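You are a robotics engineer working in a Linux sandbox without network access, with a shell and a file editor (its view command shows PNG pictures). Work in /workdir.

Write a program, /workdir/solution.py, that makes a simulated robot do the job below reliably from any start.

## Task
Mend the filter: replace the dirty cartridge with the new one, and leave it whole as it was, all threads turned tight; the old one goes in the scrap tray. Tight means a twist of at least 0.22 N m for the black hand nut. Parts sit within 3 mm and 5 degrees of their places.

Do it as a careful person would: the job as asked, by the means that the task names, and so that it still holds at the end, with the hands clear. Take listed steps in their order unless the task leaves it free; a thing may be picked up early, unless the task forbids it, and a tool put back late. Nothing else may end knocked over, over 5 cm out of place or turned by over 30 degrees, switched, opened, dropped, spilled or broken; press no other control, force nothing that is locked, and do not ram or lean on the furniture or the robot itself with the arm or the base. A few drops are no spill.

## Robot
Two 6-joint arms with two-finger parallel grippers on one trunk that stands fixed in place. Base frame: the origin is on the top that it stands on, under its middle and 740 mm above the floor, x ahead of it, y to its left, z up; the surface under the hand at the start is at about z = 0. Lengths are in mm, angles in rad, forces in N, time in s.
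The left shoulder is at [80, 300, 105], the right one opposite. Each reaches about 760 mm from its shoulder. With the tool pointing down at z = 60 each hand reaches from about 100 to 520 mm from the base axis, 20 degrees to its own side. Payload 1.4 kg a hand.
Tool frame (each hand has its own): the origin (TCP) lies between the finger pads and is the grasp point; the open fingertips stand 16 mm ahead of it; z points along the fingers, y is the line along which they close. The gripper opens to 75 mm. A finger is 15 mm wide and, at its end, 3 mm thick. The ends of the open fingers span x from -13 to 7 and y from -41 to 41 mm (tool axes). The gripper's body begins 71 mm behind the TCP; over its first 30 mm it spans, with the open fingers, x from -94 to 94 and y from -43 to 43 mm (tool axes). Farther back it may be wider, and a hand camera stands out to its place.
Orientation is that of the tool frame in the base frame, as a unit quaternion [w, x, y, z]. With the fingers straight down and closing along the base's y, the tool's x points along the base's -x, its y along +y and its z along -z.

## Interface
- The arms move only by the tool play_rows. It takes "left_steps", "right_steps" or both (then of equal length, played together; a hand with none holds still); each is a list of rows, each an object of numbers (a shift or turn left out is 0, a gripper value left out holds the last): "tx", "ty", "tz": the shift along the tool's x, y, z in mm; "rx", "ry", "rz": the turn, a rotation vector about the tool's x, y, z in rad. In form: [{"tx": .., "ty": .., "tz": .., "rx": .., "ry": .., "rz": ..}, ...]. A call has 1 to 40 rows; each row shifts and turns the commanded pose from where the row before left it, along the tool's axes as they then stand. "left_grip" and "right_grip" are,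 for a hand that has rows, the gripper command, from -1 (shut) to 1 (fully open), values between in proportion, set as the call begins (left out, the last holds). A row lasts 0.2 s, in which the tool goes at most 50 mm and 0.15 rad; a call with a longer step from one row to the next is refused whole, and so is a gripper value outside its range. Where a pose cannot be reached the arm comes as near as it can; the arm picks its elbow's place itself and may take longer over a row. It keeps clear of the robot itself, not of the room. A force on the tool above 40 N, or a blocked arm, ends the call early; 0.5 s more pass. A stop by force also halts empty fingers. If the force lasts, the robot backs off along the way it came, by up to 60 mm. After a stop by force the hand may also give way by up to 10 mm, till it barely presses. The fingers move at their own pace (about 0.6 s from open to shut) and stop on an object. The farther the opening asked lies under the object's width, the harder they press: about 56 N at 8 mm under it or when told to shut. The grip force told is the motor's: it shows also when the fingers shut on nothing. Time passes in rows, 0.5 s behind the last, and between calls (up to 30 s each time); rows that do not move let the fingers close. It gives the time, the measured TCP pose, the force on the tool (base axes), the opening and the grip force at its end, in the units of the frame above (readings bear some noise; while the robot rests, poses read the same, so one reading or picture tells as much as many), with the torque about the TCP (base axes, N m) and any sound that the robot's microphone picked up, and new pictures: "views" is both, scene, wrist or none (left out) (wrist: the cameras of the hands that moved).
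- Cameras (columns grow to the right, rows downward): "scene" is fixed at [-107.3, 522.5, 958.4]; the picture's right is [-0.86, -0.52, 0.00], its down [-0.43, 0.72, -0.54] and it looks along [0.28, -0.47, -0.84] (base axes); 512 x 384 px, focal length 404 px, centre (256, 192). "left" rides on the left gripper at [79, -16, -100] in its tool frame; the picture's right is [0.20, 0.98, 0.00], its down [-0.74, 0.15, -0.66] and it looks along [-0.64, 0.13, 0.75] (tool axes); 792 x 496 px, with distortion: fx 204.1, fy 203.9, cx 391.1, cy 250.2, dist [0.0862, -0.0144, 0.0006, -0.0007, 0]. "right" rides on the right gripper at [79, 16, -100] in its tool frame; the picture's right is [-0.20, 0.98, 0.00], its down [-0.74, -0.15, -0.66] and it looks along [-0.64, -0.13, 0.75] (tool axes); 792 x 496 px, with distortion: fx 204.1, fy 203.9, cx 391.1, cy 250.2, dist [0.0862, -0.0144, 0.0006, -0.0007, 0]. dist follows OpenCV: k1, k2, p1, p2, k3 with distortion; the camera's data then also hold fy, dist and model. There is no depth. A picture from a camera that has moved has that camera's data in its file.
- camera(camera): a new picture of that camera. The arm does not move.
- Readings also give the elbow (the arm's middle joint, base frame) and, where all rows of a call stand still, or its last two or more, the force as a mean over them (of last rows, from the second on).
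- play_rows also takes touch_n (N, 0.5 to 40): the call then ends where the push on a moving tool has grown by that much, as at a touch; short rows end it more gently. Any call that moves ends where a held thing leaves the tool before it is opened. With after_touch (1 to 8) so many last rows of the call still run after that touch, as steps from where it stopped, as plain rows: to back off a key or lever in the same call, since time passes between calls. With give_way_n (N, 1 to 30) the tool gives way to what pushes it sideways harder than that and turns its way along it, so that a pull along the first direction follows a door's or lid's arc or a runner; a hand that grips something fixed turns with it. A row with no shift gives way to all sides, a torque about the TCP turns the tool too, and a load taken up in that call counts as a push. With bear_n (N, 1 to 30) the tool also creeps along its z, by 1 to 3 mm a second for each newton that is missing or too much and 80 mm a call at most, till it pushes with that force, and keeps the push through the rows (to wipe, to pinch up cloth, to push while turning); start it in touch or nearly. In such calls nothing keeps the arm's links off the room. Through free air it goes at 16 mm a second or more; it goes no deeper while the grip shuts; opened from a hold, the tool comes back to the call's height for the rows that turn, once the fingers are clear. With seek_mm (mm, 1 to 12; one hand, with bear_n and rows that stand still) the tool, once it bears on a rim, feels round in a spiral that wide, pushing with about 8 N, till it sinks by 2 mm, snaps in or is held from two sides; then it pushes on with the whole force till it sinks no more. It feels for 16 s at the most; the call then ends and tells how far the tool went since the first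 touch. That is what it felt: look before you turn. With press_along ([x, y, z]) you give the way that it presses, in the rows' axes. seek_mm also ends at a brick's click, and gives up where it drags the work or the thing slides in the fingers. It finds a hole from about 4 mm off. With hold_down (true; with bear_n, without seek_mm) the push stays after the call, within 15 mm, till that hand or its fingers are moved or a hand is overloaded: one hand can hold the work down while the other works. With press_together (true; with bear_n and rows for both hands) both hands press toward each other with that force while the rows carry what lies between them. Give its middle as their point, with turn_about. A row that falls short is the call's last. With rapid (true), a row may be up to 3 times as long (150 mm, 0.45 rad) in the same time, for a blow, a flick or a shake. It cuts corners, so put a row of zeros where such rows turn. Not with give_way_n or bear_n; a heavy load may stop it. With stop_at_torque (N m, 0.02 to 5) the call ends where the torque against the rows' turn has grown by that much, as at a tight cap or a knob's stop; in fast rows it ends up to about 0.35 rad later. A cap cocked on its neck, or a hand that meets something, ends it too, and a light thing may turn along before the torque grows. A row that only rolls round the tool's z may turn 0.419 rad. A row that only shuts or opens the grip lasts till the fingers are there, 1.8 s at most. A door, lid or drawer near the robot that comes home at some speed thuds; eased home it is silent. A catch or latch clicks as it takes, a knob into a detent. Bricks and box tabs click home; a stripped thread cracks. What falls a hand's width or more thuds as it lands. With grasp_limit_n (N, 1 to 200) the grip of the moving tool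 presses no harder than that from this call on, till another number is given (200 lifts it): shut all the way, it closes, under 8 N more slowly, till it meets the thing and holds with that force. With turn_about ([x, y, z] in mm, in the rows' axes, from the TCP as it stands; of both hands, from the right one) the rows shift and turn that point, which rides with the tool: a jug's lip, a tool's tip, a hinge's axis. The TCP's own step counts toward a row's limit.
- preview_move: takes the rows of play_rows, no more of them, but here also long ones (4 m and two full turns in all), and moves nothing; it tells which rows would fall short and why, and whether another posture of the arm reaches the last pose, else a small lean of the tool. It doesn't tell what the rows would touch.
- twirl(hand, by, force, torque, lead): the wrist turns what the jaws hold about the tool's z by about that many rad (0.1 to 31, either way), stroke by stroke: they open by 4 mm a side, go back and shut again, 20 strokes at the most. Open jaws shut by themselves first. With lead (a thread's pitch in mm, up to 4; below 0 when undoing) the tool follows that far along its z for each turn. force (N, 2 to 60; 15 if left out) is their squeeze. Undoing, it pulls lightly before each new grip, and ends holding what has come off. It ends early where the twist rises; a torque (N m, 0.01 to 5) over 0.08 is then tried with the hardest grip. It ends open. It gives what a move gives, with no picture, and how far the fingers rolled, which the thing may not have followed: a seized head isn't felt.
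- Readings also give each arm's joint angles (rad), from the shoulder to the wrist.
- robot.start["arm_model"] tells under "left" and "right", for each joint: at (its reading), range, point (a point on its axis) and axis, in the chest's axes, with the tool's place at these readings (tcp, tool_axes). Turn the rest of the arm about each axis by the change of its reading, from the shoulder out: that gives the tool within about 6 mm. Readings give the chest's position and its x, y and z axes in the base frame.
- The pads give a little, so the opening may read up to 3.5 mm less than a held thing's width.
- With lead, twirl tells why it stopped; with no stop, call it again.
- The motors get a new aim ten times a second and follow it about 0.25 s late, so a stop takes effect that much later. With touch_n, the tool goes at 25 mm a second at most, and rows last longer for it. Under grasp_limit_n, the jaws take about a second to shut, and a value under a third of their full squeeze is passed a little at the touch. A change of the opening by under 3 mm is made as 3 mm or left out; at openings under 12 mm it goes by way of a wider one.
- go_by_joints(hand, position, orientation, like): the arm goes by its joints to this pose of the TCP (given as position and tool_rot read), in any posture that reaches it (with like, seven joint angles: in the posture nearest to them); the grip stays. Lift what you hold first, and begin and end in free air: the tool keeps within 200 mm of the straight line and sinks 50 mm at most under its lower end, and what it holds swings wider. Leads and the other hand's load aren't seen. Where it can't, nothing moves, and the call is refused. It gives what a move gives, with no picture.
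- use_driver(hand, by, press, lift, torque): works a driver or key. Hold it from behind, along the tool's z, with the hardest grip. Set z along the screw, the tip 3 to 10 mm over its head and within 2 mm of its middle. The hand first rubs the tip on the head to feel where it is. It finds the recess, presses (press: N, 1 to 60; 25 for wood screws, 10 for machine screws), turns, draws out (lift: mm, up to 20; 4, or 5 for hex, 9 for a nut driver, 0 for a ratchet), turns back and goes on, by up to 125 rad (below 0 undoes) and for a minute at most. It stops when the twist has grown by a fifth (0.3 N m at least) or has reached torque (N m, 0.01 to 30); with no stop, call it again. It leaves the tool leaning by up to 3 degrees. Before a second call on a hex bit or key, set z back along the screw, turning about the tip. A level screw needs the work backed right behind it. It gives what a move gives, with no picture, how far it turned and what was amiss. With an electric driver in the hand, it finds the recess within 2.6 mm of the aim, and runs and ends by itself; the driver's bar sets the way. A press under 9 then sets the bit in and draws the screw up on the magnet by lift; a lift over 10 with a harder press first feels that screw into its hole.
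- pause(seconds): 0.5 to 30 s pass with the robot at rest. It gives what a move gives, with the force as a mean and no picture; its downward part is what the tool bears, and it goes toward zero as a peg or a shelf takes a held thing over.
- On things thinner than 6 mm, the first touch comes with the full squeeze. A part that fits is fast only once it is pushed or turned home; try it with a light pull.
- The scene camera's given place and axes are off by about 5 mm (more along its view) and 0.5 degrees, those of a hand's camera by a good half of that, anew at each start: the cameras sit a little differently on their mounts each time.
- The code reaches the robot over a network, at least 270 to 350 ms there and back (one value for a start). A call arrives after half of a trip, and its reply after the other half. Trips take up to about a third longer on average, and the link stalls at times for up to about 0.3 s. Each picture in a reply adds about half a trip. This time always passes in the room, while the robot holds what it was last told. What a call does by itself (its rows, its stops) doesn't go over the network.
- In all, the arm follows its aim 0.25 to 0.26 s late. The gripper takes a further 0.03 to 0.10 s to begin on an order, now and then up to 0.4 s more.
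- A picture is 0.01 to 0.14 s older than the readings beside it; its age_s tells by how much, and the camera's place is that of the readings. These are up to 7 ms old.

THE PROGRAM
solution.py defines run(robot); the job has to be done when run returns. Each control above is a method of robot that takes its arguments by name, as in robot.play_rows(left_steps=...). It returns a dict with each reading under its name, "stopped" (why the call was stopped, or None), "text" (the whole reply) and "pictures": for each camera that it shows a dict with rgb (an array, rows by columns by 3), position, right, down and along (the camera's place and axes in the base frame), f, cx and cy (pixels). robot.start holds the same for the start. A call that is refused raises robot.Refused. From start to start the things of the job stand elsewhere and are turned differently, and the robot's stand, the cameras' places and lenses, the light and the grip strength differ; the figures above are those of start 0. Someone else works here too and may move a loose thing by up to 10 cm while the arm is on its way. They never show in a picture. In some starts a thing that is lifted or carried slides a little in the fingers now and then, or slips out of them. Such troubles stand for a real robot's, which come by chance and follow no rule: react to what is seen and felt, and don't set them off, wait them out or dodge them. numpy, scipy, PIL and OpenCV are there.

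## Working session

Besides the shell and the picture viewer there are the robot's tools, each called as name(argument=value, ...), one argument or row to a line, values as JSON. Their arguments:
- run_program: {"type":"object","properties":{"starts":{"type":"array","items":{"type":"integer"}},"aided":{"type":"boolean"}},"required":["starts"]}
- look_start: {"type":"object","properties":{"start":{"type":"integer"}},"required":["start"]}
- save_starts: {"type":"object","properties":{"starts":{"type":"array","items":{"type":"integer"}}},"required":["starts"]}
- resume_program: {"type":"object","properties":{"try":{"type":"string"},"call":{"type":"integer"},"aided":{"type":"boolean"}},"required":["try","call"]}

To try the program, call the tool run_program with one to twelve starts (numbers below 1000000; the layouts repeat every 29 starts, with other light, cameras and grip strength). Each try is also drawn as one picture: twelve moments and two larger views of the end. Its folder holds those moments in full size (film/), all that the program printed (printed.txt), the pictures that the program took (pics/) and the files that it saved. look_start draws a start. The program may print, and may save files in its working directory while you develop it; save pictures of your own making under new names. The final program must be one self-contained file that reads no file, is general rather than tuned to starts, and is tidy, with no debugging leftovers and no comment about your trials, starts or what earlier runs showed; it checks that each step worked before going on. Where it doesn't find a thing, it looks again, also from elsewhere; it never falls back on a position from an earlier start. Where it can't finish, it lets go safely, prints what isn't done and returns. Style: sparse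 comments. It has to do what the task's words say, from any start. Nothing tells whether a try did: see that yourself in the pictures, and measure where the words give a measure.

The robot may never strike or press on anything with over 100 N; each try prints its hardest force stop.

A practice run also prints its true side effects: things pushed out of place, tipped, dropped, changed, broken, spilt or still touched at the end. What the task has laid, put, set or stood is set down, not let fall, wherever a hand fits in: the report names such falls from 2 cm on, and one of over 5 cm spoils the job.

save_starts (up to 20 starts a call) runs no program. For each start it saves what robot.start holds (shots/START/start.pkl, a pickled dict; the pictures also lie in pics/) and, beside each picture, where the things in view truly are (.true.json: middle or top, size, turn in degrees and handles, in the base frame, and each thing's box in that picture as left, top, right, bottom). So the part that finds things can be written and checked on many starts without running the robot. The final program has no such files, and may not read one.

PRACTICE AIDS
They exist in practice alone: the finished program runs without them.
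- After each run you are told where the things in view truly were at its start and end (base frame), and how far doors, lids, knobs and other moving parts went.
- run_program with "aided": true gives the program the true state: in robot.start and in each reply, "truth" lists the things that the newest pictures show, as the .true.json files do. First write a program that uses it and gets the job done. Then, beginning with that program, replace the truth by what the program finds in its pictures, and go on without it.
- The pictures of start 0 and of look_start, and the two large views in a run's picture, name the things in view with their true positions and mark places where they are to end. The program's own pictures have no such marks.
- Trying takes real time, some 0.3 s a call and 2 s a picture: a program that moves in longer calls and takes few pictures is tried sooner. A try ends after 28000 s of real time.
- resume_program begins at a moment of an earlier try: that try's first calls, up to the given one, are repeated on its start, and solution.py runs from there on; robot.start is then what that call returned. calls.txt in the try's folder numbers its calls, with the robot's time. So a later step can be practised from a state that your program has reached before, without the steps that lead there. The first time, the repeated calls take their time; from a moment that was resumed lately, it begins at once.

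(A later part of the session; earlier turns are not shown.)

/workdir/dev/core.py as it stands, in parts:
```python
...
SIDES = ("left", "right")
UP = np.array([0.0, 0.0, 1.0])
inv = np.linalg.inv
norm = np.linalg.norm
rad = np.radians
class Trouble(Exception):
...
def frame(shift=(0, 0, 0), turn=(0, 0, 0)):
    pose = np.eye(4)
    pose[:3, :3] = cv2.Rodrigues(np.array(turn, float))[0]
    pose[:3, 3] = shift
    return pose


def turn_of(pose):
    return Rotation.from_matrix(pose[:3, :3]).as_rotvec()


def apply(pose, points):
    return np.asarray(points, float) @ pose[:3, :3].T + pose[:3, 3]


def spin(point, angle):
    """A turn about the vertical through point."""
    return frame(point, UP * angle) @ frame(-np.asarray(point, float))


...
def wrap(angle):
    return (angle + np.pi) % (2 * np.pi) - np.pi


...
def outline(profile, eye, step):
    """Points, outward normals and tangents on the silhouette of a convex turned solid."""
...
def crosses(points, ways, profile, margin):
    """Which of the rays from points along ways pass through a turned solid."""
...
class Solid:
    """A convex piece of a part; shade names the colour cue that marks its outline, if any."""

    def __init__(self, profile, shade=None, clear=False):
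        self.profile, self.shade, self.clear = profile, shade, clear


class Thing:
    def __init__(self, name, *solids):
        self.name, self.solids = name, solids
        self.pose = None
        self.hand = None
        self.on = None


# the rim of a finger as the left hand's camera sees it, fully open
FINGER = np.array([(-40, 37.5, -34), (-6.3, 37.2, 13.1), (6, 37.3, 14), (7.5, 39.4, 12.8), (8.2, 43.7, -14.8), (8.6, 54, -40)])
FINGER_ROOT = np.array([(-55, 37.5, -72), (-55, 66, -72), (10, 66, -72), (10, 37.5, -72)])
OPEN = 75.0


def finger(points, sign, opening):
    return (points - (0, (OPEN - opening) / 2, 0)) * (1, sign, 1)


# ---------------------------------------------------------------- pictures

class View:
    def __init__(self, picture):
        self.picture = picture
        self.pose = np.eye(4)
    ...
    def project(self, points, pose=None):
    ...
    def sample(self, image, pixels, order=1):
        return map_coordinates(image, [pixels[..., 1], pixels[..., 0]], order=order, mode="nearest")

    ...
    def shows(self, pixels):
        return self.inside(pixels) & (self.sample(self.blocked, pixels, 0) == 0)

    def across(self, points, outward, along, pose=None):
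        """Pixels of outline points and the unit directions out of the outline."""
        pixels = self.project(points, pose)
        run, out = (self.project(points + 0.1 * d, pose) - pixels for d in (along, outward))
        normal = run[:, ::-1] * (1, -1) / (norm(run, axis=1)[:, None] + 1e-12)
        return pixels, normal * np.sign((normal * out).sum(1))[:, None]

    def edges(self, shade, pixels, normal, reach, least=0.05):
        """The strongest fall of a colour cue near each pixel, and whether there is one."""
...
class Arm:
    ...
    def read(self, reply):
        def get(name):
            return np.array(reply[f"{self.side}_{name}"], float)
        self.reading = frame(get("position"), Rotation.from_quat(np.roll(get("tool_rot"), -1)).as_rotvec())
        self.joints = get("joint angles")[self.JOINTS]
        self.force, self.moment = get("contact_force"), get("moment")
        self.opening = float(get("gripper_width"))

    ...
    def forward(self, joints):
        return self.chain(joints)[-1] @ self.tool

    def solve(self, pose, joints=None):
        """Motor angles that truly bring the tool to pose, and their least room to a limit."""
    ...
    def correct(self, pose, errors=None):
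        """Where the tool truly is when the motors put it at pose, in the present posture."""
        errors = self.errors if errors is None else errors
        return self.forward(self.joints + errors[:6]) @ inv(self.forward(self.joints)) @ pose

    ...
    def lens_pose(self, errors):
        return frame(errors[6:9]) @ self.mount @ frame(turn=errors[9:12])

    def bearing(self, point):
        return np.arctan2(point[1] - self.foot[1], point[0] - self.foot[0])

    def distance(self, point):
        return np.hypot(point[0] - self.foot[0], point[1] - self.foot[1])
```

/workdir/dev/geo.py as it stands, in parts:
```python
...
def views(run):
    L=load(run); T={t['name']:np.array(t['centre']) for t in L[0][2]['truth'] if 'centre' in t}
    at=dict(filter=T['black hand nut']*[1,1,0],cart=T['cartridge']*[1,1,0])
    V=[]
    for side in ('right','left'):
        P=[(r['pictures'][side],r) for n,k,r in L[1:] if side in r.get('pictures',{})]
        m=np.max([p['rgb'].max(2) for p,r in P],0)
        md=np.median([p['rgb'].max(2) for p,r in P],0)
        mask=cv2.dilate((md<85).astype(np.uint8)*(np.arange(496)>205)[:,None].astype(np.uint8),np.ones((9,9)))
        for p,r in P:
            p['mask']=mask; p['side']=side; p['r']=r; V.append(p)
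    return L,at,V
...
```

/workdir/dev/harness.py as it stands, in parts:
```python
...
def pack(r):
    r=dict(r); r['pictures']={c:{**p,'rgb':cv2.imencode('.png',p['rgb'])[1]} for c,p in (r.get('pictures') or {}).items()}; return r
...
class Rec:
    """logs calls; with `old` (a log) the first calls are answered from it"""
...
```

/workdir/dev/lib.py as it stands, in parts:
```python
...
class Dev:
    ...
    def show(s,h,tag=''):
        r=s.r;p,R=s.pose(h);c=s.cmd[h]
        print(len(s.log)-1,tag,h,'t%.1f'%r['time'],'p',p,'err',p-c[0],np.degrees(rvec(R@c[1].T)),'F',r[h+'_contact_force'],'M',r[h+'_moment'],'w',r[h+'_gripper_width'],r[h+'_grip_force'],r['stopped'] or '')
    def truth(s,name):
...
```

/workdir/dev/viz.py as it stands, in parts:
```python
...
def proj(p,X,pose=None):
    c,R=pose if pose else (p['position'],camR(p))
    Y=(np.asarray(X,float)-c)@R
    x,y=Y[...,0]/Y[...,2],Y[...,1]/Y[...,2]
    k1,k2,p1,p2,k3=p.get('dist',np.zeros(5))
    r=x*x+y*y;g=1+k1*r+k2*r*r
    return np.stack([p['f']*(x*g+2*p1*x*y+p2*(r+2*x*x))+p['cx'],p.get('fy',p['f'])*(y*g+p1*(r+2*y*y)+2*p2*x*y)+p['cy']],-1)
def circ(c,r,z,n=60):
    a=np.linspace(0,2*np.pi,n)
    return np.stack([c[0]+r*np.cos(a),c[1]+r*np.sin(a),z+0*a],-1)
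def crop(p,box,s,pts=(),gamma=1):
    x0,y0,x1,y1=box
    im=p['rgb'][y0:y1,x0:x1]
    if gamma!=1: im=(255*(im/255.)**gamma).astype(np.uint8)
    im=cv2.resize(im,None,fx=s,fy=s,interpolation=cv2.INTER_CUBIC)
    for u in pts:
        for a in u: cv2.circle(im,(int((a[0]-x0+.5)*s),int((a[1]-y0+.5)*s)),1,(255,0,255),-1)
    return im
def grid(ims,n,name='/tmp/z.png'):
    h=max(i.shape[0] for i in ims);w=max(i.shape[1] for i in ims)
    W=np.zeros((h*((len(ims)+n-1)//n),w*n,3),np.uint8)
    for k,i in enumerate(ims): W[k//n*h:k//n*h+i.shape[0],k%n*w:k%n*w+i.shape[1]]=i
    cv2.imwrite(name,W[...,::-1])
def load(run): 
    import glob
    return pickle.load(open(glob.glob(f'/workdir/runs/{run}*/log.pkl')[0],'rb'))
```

```bash
cd /workdir/dev && python3 - <<'EOF'
s=open('core.py').read()
a=s.index('class Thing:'); b=s.index("# the rim of a finger")
s=s[:a]+'''class Thing:
    """A turned part with its origin under its middle. It stands, is held, or rides on the filter's base."""

    def __init__(self, name, seat, *solids):
        self.name, self.seat, self.own = name, seat, solids
        self.height = max(s.profile[-1][1] for s in solids)
        self.radius = max(r for s in solids for r, _ in s.profile)
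        self.pose = None
        self.arm = None
        self.in_hand = None
        self.riders = []

    @property
    def solids(self):
        return [*self.own] + [Solid([(r, z + rider.seat) for r, z in s.profile], None if rider.covered else s.shade)
                              for rider in self.riders for s in rider.own]

    @property
    def place(self):
        return self.pose[:3, 3]


'''+s[b:]
s=s.replace("""shade=None, clear=False):
        self.profile, self.shade, self.clear = profile, shade, clear""","""shade=None):
        self.profile, self.shade = profile, shade""")
s=s.replace("        self.riders = []\n","        self.riders = []\n        self.covered = False\n")
s+='''

def cartridge(name):
    return Thing(name, 30, Solid([(28.5, 0), (28.5, 5)], "pale"), Solid([(27.6, 5), (27.6, 85)], "pale"),
                 Solid([(28.5, 85), (28.5, 90)], "pale"), Solid([(13, 90), (13, 90.01)], "dark"))


class Bot:
    """Moves the arms and looks; every look also refines how far the arms' readings are off."""

    ARM_SPREAD = np.r_[rad([1.5, 0.7, 0.5, 2.8, 1.8, 2.5]), [2.7] * 3, rad([0.25] * 3)]

    def __init__(self, robot):
        self.robot = robot
        self.arms = [Arm(robot.start, side) for side in SIDES]
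        self.left, self.right = self.arms
        self.base = Thing("filter base", 0, Solid([(62, 0), (64.8, 5), (64.8, 20.9), (61.2, 29.1)], "pale"),
                          Solid([(50, 29.1), (48, 37)]), Solid([(4, 37), (4, 152)]))
        self.housing = Thing("housing", 30, Solid([(41.5, 0), (41.5, 92.4)]),
                             Solid([(42, 92.5), (42, 95.4), (38.2, 99.6)], "blue"), Solid([(20.5, 99.6), (20.5, 114)]))
        self.nut = Thing("nut", 144, Solid([(10, 0), (10, 4.9)]), Solid([(17.1, 4.9), (17.1, 17)], "dark"))
        self.new, self.old = cartridge("new cartridge"), cartridge("dirty cartridge")
        self.old.covered = True
        self.base.riders = [self.old, self.housing, self.nut]
        self.things = [self.base, self.housing, self.nut, self.new, self.old]
        # both arms' errors and the place of the filter's base, with their covariance
        self.state = np.zeros(26)
        self.doubt = np.diag(np.r_[self.ARM_SPREAD, self.ARM_SPREAD, 50, 50] ** 2)

    def call(self, control, **arguments):
        reply = getattr(self.robot, control)(**arguments)
        for arm in self.arms:
            arm.read(reply)
        for thing in self.things:
            if thing.arm:
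                thing.pose = thing.arm.pose @ thing.in_hand
        return reply

    # ------------------------------------------------------------ motion

    def play(self, arm, poses, grip=None, **options):
        """Take the tool through true poses, one row each. Returns why it was stopped, if it was."""
        joints, orders = arm.joints, []
        for pose in poses:
            joints, room = arm.solve(pose, joints)
            if room < -0.02:
                raise Trouble(f"the {arm.side} arm cannot reach {pose[:3, 3].round()}")
            orders.append(arm.forward(joints))
        return self.order(arm, orders, grip, **options)

    def order(self, arm, orders, grip=None, **options):
        if grip is not None:
            options[arm.side + "_grip"] = float(np.clip(2 * grip / OPEN - 1, -1, 1))
        for first in range(0, len(orders), 40):
            rows = []
            for order in orders[first:first + 40]:
                step = inv(arm.ordered) @ order
                rows.append(dict(zip(("tx", "ty", "tz", "rx", "ry", "rz"), map(float, np.r_[step[:3, 3], turn_of(step)]))))
                arm.ordered = order
            stopped = self.call("play_rows", **{arm.side + "_steps": rows}, **options)["stopped"]
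            if stopped:
                arm.ordered = arm.reading
                return stopped
        return None

    def path(self, arm, start, goal, pace):
        """Eased steps from start to goal, swinging round the arm's foot."""
        swing = wrap(arm.bearing(goal[:3, 3]) - arm.bearing(start[:3, 3]))
        near = spin(arm.foot, -swing) @ goal
        shift, turn = near[:3, 3] - start[:3, 3], turn_of(inv(start) @ near)
        length = np.hypot(norm(shift), swing * max(arm.distance(p[:3, 3]) for p in (start, goal)))
        count = int(np.ceil(max(length / pace, (norm(turn) + abs(swing)) / min(0.09, pace / 200), 1e-3)))
        even = np.arange(1, count + 1) / count
        return [spin(arm.foot, swing * t) @ frame(shift * t) @ start @ frame(turn=turn * t)
                for t in even - 0.45 * np.sin(2 * np.pi * even) / (2 * np.pi)]

    def move(self, arm, *goals, pace=28, **options):
        poses, start = [], arm.correct(arm.ordered)
        for goal in goals:
            poses += self.path(arm, start, goal, pace)
            start = goal
        return self.play(arm, poses, **options)

    def settle(self, arm, goal, within=0.7):
        """Nudge the tool past its joints' friction till it rests at goal."""
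        for _ in range(4):
            miss = goal[:3, 3] - arm.pose[:3, 3]
            if norm(miss) < within:
                break
            ordered = arm.ordered
            self.order(arm, [frame(0.7 * miss) @ ordered] * 2)
            arm.ordered = ordered

    def grip(self, arm, opening, **options):
        self.order(arm, [arm.ordered] * 2, opening, **options)
        return arm.opening

    # ------------------------------------------------------------ sight

    def picture(self, arm):
        view = View(self.call("camera", camera=arm.side)["pictures"][arm.side])
        view.hand = view.pose @ inv(arm.mount)
        lens = arm.lens_pose(arm.errors)
        for sign in (-1, 1):
            pixels = view.project(finger(np.r_[FINGER, FINGER_ROOT], sign, arm.opening), lens)
            cv2.fillConvexPoly(view.blocked, cv2.convexHull(pixels.round().astype(np.int32)), 1)
        view.blocked[335:, 200:585] = 1
        view.blocked = cv2.dilate(view.blocked, np.ones((7, 7)))
        view.pose = arm.correct(view.hand) @ lens
        return view

    def contours(self, view, thing, pose, step=3.0, camera=None):
        """(shade, points, outward, along) for each stretch of a thing's outline that should show."""
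        camera = view.pose if camera is None else camera
        eye = apply(inv(pose), camera[:3, 3])
        step *= max(0.5, norm(eye - UP * thing.height / 2) / view.focal[0])
        solids, found = thing.solids, []
        others = [(inv(other.pose) @ pose, s) for other in self.things
                  if other is not thing and other.pose is not None for s in other.solids]
        for solid in solids:
            if not solid.shade:
                continue
            points, outward, along = outline(solid.profile, eye, step)
            keep = view.shows(view.project(apply(pose, points), camera))
            for link, rival, margin in [(np.eye(4), s, 0) for s in solids if s is not solid] + [(*o, 1.5) for o in others]:
                if keep.any():
                    there = apply(link, points[keep])
                    ways = apply(link, eye) - there
                    lost = crosses(there, ways, rival.profile, margin)
                    if rival.shade == solid.shade:
                        lost |= crosses(there, -ways, rival.profile, margin)
                    keep[keep] = ~lost
            if keep.any():
                found.append((solid.shade, points[keep], outward[keep], along[keep]))
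        return found

    def search(self, view, thing, centre, radius, tile=36):
        """Where near centre an upright thing's outline fits the picture best: (score, place)."""
        blurred = {shade: cv2.GaussianBlur(image, (0, 0), 1.2) for shade, image in view.shades.items()}
        fine = np.arange(-tile / 2, tile / 2, 3.0)
        shifts = np.array([(x, y, 0) for x in fine for y in fine])
        count = int(np.ceil(radius / tile - 0.5))
        best = (0.0, np.array(centre, float))
        for i, j in np.ndindex(2 * count + 1, 2 * count + 1):
            offset = np.array([i - count, j - count, 0]) * tile
            if norm(offset) > radius + tile / 2:
                continue
            middle, votes = centre + offset, []
            for shade, points, outward, along in self.contours(view, thing, frame(middle), 5 if view.focal[0] < 300 else 2.5):
                normal = view.across(points + middle, outward, along)[1]
                pixels = view.project(points + middle + shifts[:, None])
                fall = view.sample(blurred[shade], pixels - 2 * normal) - view.sample(blurred[shade], pixels + 2 * normal)
                votes.append(np.tanh(fall / 0.2) * view.shows(pixels))
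            if votes:
                scores = np.hstack(votes).sum(1) / (sum(v.shape[1] for v in votes) + 8)
                best = max(best, (scores.max(), middle + shifts[scores.argmax()]), key=lambda b: b[0])
        return best

    def adjust(self, arm, view, thing, spread, reaches, hint=None):
        """Fit a thing's outline (or the fingers') in a hand's picture. Returns the share of it that matched."""
        own = np.arange(12) + 12 * self.arms.index(arm)
        free = np.r_[own, 24:31]
        prior = np.r_[self.state, np.zeros(5)]
        weight = np.zeros((31, 31))
        weight[:26, :26], weight[26:, 26:] = inv(self.doubt), np.diag(1 / np.square(spread))

        def poses(x):
            hand = arm.correct(view.hand, x[own])
            if thing is None:
                pose = hand
            elif thing.arm:
                pose = hand @ thing.in_hand @ frame(thing.pivot) @ frame(x[26:29], (*x[29:], 0)) @ frame(-thing.pivot)
            else:
                pose = frame(x[26:29] + ((*x[24:26], 0) if thing is self.base else thing.place * (1, 1, 0)), (*x[29:], 0))
            return hand @ arm.lens_pose(x[own]), pose, hand

        def misses(x):
            camera, pose, _ = poses(x)
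            return ((view.project(points, inv(pose) @ camera) - targets) * normals).sum(1)

        x = prior.copy()
        for reach in reaches:
            camera, pose, _ = poses(x)
            parts = []
            for shade, *contour in self.contours(view, thing, pose, camera=camera) if thing else self.finger_contours(arm):
                pixels, normal = view.across(*contour, inv(pose) @ camera)
                if hint is None:
                    pixels, found = view.edges(shade, pixels, normal, reach)
                else:
                    pixels, found = view.project(contour[0], inv(frame(hint)) @ camera), np.ones(len(pixels), bool)
                parts.append((contour[0][found], pixels[found], normal[found], found))
            hint = None
            if sum(len(part[0]) for part in parts) < 15:
                return 0.0
            points, targets, normals, found = (np.concatenate(column) for column in zip(*parts))
            noise = max(0.3, reach / 8) * np.sqrt(max(1, len(points) / 20))
            for _ in range(4):
                miss, slope = misses(x), np.zeros((len(points), 31))
                for k in free:
                    slope[:, k] = (misses(x + 1e-4 * np.eye(31)[k]) - miss) / 1e-4
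                trust = 1 / (1 + (miss / max(0.5, reach / 4, np.median(np.abs(miss)))) ** 2) / noise ** 2
                certainty = weight + slope.T @ (slope * trust[:, None])
                x = x - np.linalg.solve(certainty, weight @ (x - prior) + slope.T @ (trust * miss))
        miss = misses(x)
        match = (np.abs(miss) < 0.9).sum() / len(found)
        surprise = (x - prior) @ weight @ (x - prior)
        self.debug(view, thing, targets, miss, match, surprise, x[26:], poses(x)[1])
        if match < 0.5 or surprise > 60:
            return 0.0
        view.pose, pose, hand = poses(x)
        self.state, self.doubt = x[:26], inv(certainty)[:26, :26]
        for k, each in enumerate(self.arms):
            each.errors = self.state[12 * k:12 * k + 12]
        if thing:
            thing.pose = pose
            if thing.arm:
                thing.in_hand = inv(hand) @ pose
        return match

    def finger_contours(self, arm):
        along = np.diff(FINGER, axis=0)
        steps = [(j, t) for j, n in enumerate((14, 4, 2, 8, 10)) for t in (np.arange(n) + 0.5) / n]
        points = np.array([FINGER[j] + along[j] * t for j, t in steps])
        outward = np.array([((0, -1, 0), (0, -1, 1), (0, 0, 1), (0, 1, 0.2), (0, 1, 0.2))[j] for j, _ in steps])
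        along = np.array([along[j] / norm(along[j]) for j, _ in steps])
        shift = (0, -0.5 if arm is self.left else 0.5, 0)
        return [("finger", finger(points, s, arm.opening) + shift, outward * (1, s, 1), along * (1, s, 1)) for s in (-1, 1)]

    def debug(self, *a):
        pass
'''
open('core.py','w').write(s)
EOF
cat > dbg.py <<'EOF'
import numpy as np, cv2, os
from core import *
class Dbg:
    out='dbg'; verbose=True; shots=[]
    def call(s,control,**a):
        r=super().call(control,**a)
        if control!='camera' and s.verbose:
            arm=s.left if 'left_steps' in a or a.get('hand')=='left' else s.right
            P=arm.pose; o={k:v for k,v in a.items() if 'steps' not in k}
            print(s.robot.n,'t%.0f'%r['time'],arm.side[0],len(a.get(arm.side+'_steps',[])),o or '','p',P[:3,3].round(1),'lag',(arm.reading[:3,3]-arm.ordered[:3,3]).round(1),'%.1f'%np.degrees(turn_of(arm.reading@inv(arm.ordered))[2]),'F',arm.force,'M',arm.moment,'w',arm.opening,r[arm.side+'_grip_force'],r['stopped'] or '',*[l for l in r['text'].split('\n') if not l.startswith(('left','right','time','chest'))])
        return r
    def debug(s,view,thing,targets,miss,match,surprise,d,pose):
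        name=thing.name if thing else 'fingers'
        tn={'filter base':'clear filter housing','housing':'clear filter housing','nut':'black hand nut','new cartridge':'cartridge','dirty cartridge':'dirty cartridge'}.get(name)
        t=s.robot.truths.get(tn)
        print(s.robot.n,'  see',name,'n',len(miss),'match %.2f med %.2f surprise %.0f'%(match,np.median(abs(miss)),surprise),'at',pose[:3,3].round(1),'tilt',np.degrees(pose[:2,2]).round(1),*(['truth',t['centre'],t['tilt']] if t and thing else []))
        os.makedirs(s.out,exist_ok=True)
        c=np.clip((targets.min(0)+targets.max(0))/2,(130,130),(662,366)).astype(int)-130
        im=view.picture['rgb'][c[1]:c[1]+260,c[0]:c[0]+260]
        im=cv2.resize((255*(im/255.)**.7).astype(np.uint8),None,fx=2,fy=2,interpolation=cv2.INTER_CUBIC)
        for u,m in zip(targets,miss): cv2.circle(im,tuple(((u-c+.5)*2).astype(int).tolist()),1,(0,255,0) if abs(m)<.9 else (255,0,0),-1)
        im=np.ascontiguousarray(im[::-1,::-1]); cv2.putText(im,'%d %s %.2f'%(s.robot.n,name,match),(5,20),0,.7,(255,0,255),2)
        cv2.imwrite('%s/%03d_%s.jpg'%(s.out,s.robot.n,name.replace(' ','_')),im[...,::-1])
EOF
cat > t1.py <<'EOF'
from harness import *
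from dbg import *
import time
class B(Dbg,Bot): pass
B.out='/tmp/dbg'
old=pickle.load(open(glob.glob('/workdir/runs/004_start10/log.pkl')[0],'rb'))
L=[old[0]]+[('camera',{},r) for n,k,r in old[1:] if r.get('pictures')]
L=[(n,k,pack(r)) for n,k,r in L]
keep=[0]+[1,3,6,13,19,2,11,23]+[24+i for i in (1,3,6,13,19,2,11,23)]
rob=Rec(None,[L[i] for i in keep]); b=B(rob)
t=time.time()
v=View(rob.start['pictures']['scene'])
sc,pl=b.search(v,b.base,np.array([200,0,0.]),180); print(sc,pl,time.time()-t)
b.base.pose=frame(pl); b.state[24:]=pl[:2]; b.doubt[24:,24:]=np.eye(2)*100
print(b.search(v,b.new,np.array([220,-250,0.]),250),time.time()-t)
for arm in (b.right,b.left):
  for i in range(8):
    v=b.picture(arm)
    if i<2: b.adjust(arm,v,None,[1]*5,(10,5,2.5))
    hint=None
    if i==0:
        cap=Thing('cap',0,Solid([(r,z+30) for r,z in b.housing.own[1].profile],'blue')); pose=b.base.pose; b.base.pose=None
        sc,hint=b.search(v,cap,pose[:3,3],50); print(sc,hint); b.base.pose=pose
    b.adjust(arm,v,b.base,[.5,.5,.5,.003,.003],(16,10,5,2.5,2.5) if i==0 else (8,4,2.5),hint)
    print(np.degrees(arm.errors[:6]),arm.errors[6:9],b.state[24:],'%.1f'%(time.time()-t))
EOF
python3 t1.py
```

```text
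0.9194495 [215. -27.   0.] 0.9226295948028564
(np.float32(0.88081723), array([ 193., -157.,    0.])) 2.5215280055999756
1   see fingers n 70 match 0.92 med 0.12 surprise 3 at [218.5 -29.2 241.9] tilt [12.8 21. ]
0.2718656 [200. -15.   0.]
1   see filter base n 56 match 0.28 med 0.54 surprise 2 at [210.3 -24.    0.1] tilt [0. 0.] truth [218.0, -29.0, 87.0] 0
[ 0.  0. -0.  0. -0.  0.] [ 2.39  0.77 -3.27] [215. -27.] 2.8
2   see fingers n 58 match 0.75 med 0.15 surprise 1 at [218.  -29.1 194.7] tilt [ 7.4 12.6]
2   see filter base n 23 match 0.07 med 0.59 surprise 3 at [219.3 -23.4   0.1] tilt [0. 0.] truth [218.0, -29.0, 87.0] 0
[-0.  0.  0.  0.  0. -0.] [ 2.53  0.87 -3.24] [215. -27.] 3.1
3   see filter base n 67 match 0.18 med 0.74 surprise 0 at [212.9 -27.9  -0. ] tilt [-0. -0.] truth [218.0, -29.0, 87.0] 0
[-0.  0.  0.  0.  0. -0.] [ 2.53  0.87 -3.24] [215. -27.] 3.2
4   see filter base n 21 match 0.13 med 0.38 surprise 4 at [206.8 -34.6  -0.2] tilt [-0. -0.] truth [218.0, -29.0, 87.0] 0
[-0.  0.  0.  0.  0. -0.] [ 2.53  0.87 -3.24] [215. -27.] 3.3
5   see filter base n 25 match 0.08 med 0.79 surprise 6 at [215.7 -30.4  -0.2] tilt [ 0. -0.] truth [218.0, -29.0, 87.0] 0
[-0.  0.  0.  0.  0. -0.] [ 2.53  0.87 -3.24] [215. -27.] 3.5
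6   see filter base n 27 match 0.07 med 0.84 surprise 1 at [208.3 -30.4  -0. ] tilt [-0. -0.] truth [218.0, -29.0, 87.0] 0
[-0.  0.  0.  0.  0. -0.] [ 2.53  0.87 -3.24] [215. -27.] 3.6
7   see filter base n 19 match 0.07 med 0.52 surprise 6 at [199.9 -33.5  -0.1] tilt [-0.1 -0. ] truth [218.0, -29.0, 87.0] 0
[-0.  0.  0.  0.  0. -0.] [ 2.53  0.87 -3.24] [215. -27.] 3.7
8   see filter base n 31 match 0.08 med 0.94 surprise 2 at [207.4 -32.1   0. ] tilt [-0. -0.] truth [218.0, -29.0, 87.0] 0
[-0.  0.  0.  0.  0. -0.] [ 2.53  0.87 -3.24] [215. -27.] 3.9
9   see fingers n 69 match 0.86 med 0.16 surprise 2 at [220.3 -28.6 241.9] tilt [ 10.8 -22.1]
0.5545865 [212. -45.   0.]
9   see filter base n 139 match 0.93 med 0.27 surprise 3 at [215.  -23.2   0. ] tilt [0. 0.] truth [218.0, -29.0, 87.0] 0
[ 0.23  0.48  0.18  2.14  2.02 -1.71] [ 2.16 -1.51  1.03] [215.03 -23.23] 4.2
10   see fingers n 65 match 0.83 med 0.15 surprise 0 at [218.2 -18.7 191.3] tilt [  6.7 -10. ]
10   see filter base n 193 match 0.96 med 0.27 surprise 9 at [215.1 -24.7   0.4] tilt [-0.  -0.1] truth [218.0, -29.0, 87.0] 0
[ 0.06  0.6   0.22  1.7   1.71 -2.31] [ 2.   -1.79  1.01] [215.69 -25.  ] 4.4
11   see filter base n 196 match 0.94 med 0.29 surprise 3 at [215.8 -25.5   0. ] tilt [-0.  -0.1] truth [218.0, -29.0, 87.0] 0
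[ 0.08  0.5   0.36  1.5   1.42 -3.  ] [ 1.87 -1.71  0.82] [215.48 -25.57] 4.6
12   see filter base n 113 match 0.95 med 0.29 surprise 1 at [215.7 -26.   -0.2] tilt [ 0.1 -0. ] truth [218.0, -29.0, 87.0] 0
[ 0.11  0.51  0.32  1.48  1.44 -3.01] [ 1.86 -1.71  0.81] [215.61 -25.93] 4.7
13   see filter base n 164 match 0.94 med 0.23 surprise 6 at [215.2 -25.5  -0.5] tilt [-0.  -0.1] truth [218.0, -29.0, 87.0] 0
[ 0.07  0.61  0.14  1.58  1.5  -2.75] [ 1.91 -1.78  0.85] [215.79 -25.98] 4.8
14   see filter base n 192 match 0.95 med 0.29 surprise 2 at [215.9 -25.7  -0. ] tilt [ 0.1 -0.1] truth [218.0, -29.0, 87.0] 0
[ 0.1   0.58  0.18  1.53  1.51 -2.75] [ 1.92 -1.77  0.86] [215.74 -26.08] 5.0
15   see filter base n 180 match 0.93 med 0.37 surprise 7 at [214.9 -26.4   0.2] tilt [-0.1  0.1] truth [218.0, -29.0, 87.0] 0
[ 0.06  0.46  0.36  1.52  1.46 -2.88] [ 1.93 -1.76  0.83] [215.4  -25.48] 5.1
16   see filter base n 197 match 0.95 med 0.27 surprise 1 at [215.4 -25.3   0. ] tilt [ 0.  -0.1] truth [218.0, -29.0, 87.0] 0
[ 0.06  0.44  0.39  1.49  1.46 -2.89] [ 1.94 -1.75  0.83] [215.42 -25.51] 5.3
```

```bash
cd /workdir/dev && python3 -c "
from viz import *
L=load('004_start10')
P=[r['pictures']['right'] for n,k,r in L[1:] if 'right' in r.get('pictures',{})]
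c=(218,-29)
grid([crop(p,(130,0,660,330),1.2,[proj(p,circ(c,r,z)) for r,z in ((18,161),(42,125),(65,10))]+[proj(p,circ((193,-159),28,90))]) for p in (P[0],P[1],P[13],P[3])],2)
"
```

```text
(no output)
```

View /tmp/z.png

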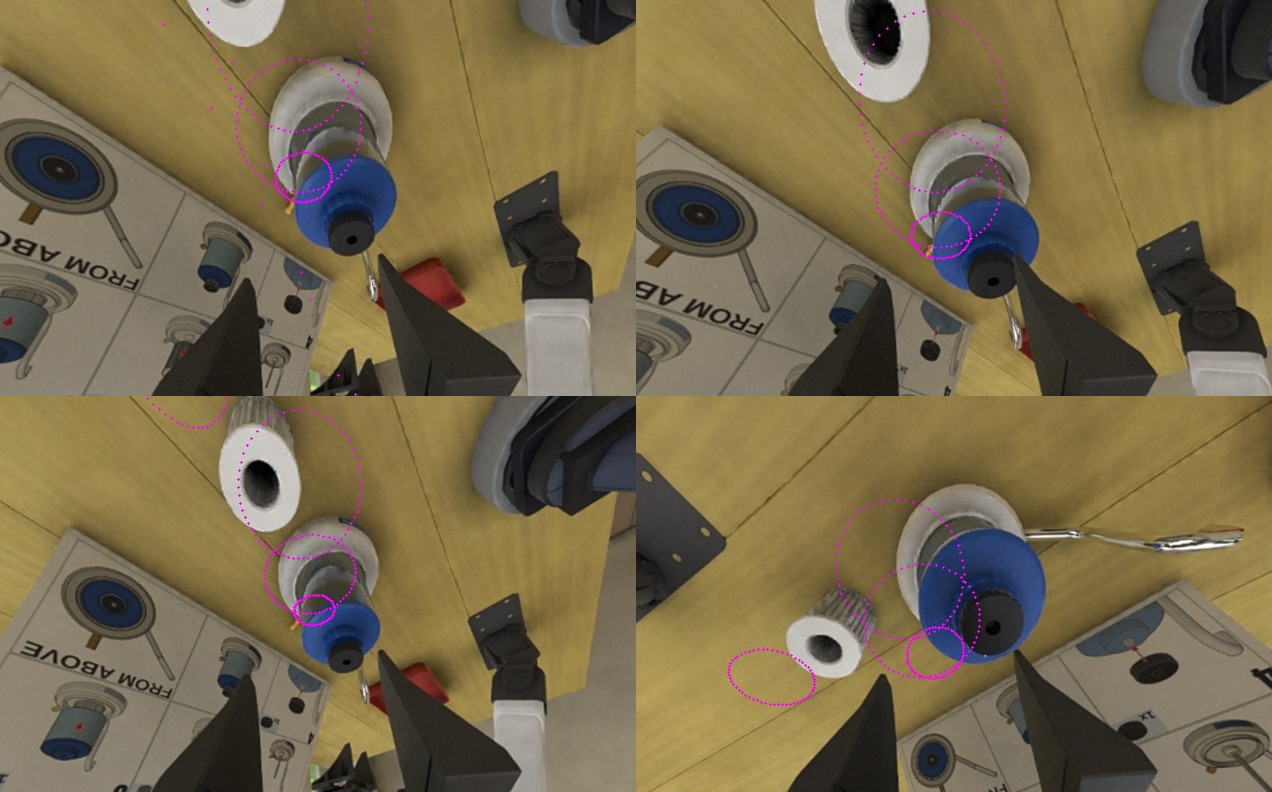

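```bash
cd /workdir/dev && python3 - <<'EOF'
s=open('core.py').read()
s=s.replace("rad([1.5, 0.7, 0.5, 2.8, 1.8, 2.5])","rad([2.5, 1.5, 1.0, 4.5, 3.0, 3.5])")
s=s.replace('''                if hint is None:
                    pixels, found = view.edges(shade, pixels, normal, reach)
                else:
                    pixels, found = view.project(contour[0], inv(frame(hint)) @ camera), np.ones(len(pixels), bool)
                parts.append((contour[0][found], pixels[found], normal[found], found))
            hint = None
''','''                if reach:
                    pixels, found = view.edges(shade, pixels, normal, reach)
                else:
                    pixels, found = blob[(normal @ blob.T).argmax(1)], np.full(len(pixels), shade == "blue")
                parts.append((contour[0][found], pixels[found], normal[found], found))
''').replace("reaches, hint=None):","reaches, blob=None):").replace("noise = max(0.3, reach / 8)","noise = max(0.3, (reach or 8) / 8)").replace("max(0.5, reach / 4,","max(0.5, (reach or 8) / 4,")
s=s.replace('''    def finger_contours(''','''    def lock_on(self, arm, view):
        """First sight of the filter, when the arm may still be centimetres off: start from its blue cap."""
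        count, labels, stats, middles = cv2.connectedComponentsWithStats((view.shades["blue"] > 0.22).astype(np.uint8))
        offs = norm(middles - view.project(self.base.place + UP * 125), axis=1)
        for k in sorted((k for k in range(1, count) if stats[k, 4] > 400 and offs[k] < 160), key=lambda k: offs[k]):
            blob = cv2.convexHull(np.argwhere(labels == k)[:, ::-1].astype(np.float32))[:, 0]
            if self.adjust(arm, view, self.base, FIXED, (0, 0, 0, 5, 14, 9, 5, 2.5, 2.5), blob):
                return True
        return False

    def finger_contours(''')
s=s.replace("OPEN = 75.0\n","OPEN = 75.0\nFIXED = (0.5, 0.5, 0.5, 0.003, 0.003)\n")
open('core.py','w').write(s)
EOF
cat > t1.py <<'EOF'
from harness import *
from dbg import *
import time
class B(Dbg,Bot):
    def debug(s,view,thing,targets,miss,match,surprise,d,pose):
        if thing: print('%.2f/%d'%(match,surprise),end=' ')
for run in ('004_start10','004_start5','004_start17'):
  old=pickle.load(open(glob.glob(f'/workdir/runs/{run}/log.pkl')[0],'rb'))
  L=[old[0]]+[('camera',{},r) for n,k,r in old[1:] if r.get('pictures')]
  order=(14,1,3,6,13,19,2,11,23)
  rob=Rec(None,[(L[i][0],{},pack(L[i][2])) for i in [0]+list(order)+[24+i for i in order]]); b=B(rob)
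  v=View(rob.start['pictures']['scene'])
  sc,pl=b.search(v,b.base,np.array([200,0,0.]),180); print(run,sc,pl,rob.truths['black hand nut']['centre'])
  b.base.pose=frame(pl); b.state[24:]=pl[:2]; b.doubt[24:,24:]=np.eye(2)*36
  for arm in (b.right,b.left):
    for i in range(len(order)):
      v=b.picture(arm)
      if i<2: b.adjust(arm,v,None,[1]*5,(10,5,2.5))
      if i==0: b.lock_on(arm,v)
      else: b.adjust(arm,v,b.base,FIXED,(14,8,4,2.5))
      if i in (0,3,8): print(np.degrees(arm.errors[:6]),arm.errors[6:9],b.state[24:])
EOF
python3 t1.py
```

```text
004_start10 0.9194495 [215. -27.   0.] [218.0, -29.0, 153.0]
0.99/8 [-3.75  1.6   1.07  7.52 -1.42  2.55] [ 2.31  0.88 -3.38] [212.63 -23.19]
0.98/7 0.94/11 0.98/20 [-4.28  0.89  1.58  8.18 -2.54 -1.89] [ 2.11  0.74 -3.77] [202.47 -28.26]
0.97/4 0.95/17 0.96/4 0.96/2 0.96/35 [-4.08  0.67  1.76  8.32 -2.43 -1.48] [ 2.22  0.85 -3.66] [200.58 -29.37]
0.95/2 [ 2.48  0.06  0.61  1.48  1.8  -2.23] [ 2.12 -1.48  1.05] [203.65 -31.05]
0.94/2 0.96/9 0.93/0 [ 2.06  0.51  0.3   1.39  1.35 -3.2 ] [ 1.9  -1.63  0.78] [204.52 -31.62]
0.94/0 0.95/6 0.95/0 0.93/8 0.95/0 [ 2.12  0.41  0.41  1.42  1.42 -2.92] [ 1.95 -1.71  0.79] [203.72 -31.16]
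004_start5 0.91444457 [164.  -6.   0.] [173.0, -10.0, 153.0]
0.99/0 [ 0.99 -0.15 -0.17  1.05  0.49 -0.92] [-4.21 -1.86 -0.61] [164.86  -6.73]
0.98/1 0.92/2 0.98/3 [ 1.6   0.06 -0.25  1.03  1.73  1.94] [-4.35 -2.01 -0.83] [165.83  -6.79]
0.93/1 0.98/1 0.96/1 0.97/2 0.98/2 [ 1.68 -0.09 -0.1   1.07  1.9   2.39] [-4.34 -1.94 -0.82] [165.57  -7.79]
0.96/3 [ 3.34 -0.37 -0.37 -1.49  2.13 -3.54] [ 3.49  0.48 -5.5 ] [167.18  -8.16]
0.95/0 0.96/2 0.95/0 [ 2.69  0.08 -0.6  -1.69  1.92 -4.21] [ 3.53  0.83 -5.6 ] [170.62  -9.79]
0.90/1 0.97/0 0.97/0 0.91/5 0.95/1 [ 2.9  -0.13 -0.34 -1.72  1.94 -4.15] [ 3.58  0.84 -5.6 ] [169.24  -9.15]
004_start17 0.9001486 [206.  -6.   0.] [198.0, -7.0, 153.0]
0.99/0 [ 0.58  0.14 -0.28 -1.6   0.83 -1.02] [ 0.4  -5.1   3.01] [205.55  -8.3 ]
0.97/1 0.91/1 0.95/1 [ 0.91  0.95 -0.91 -1.67  1.48  0.27] [ 0.37 -5.07  3.11] [207.34  -5.32]
0.88/0 0.98/2 0.98/2 0.93/2 0.93/0 [ 0.9   0.68 -0.62 -1.63  1.66  0.74] [ 0.38 -4.97  3.13] [206.95  -6.95]
0.99/0 [-0.55  0.22  0.03  0.17  1.35 -0.55] [ 3.33  1.6  -3.21] [206.39  -6.68]
0.94/0 0.95/5 0.95/2 [-0.41  0.19  0.12  0.26  1.43 -0.17] [ 3.24  1.64 -3.52] [204.33  -5.47]
0.89/0 0.95/2 0.96/2 0.96/5 0.96/1 [-0.33  0.08  0.25  0.28  1.37 -0.45] [ 3.32  1.68 -3.5 ] [203.34  -4.95]
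```

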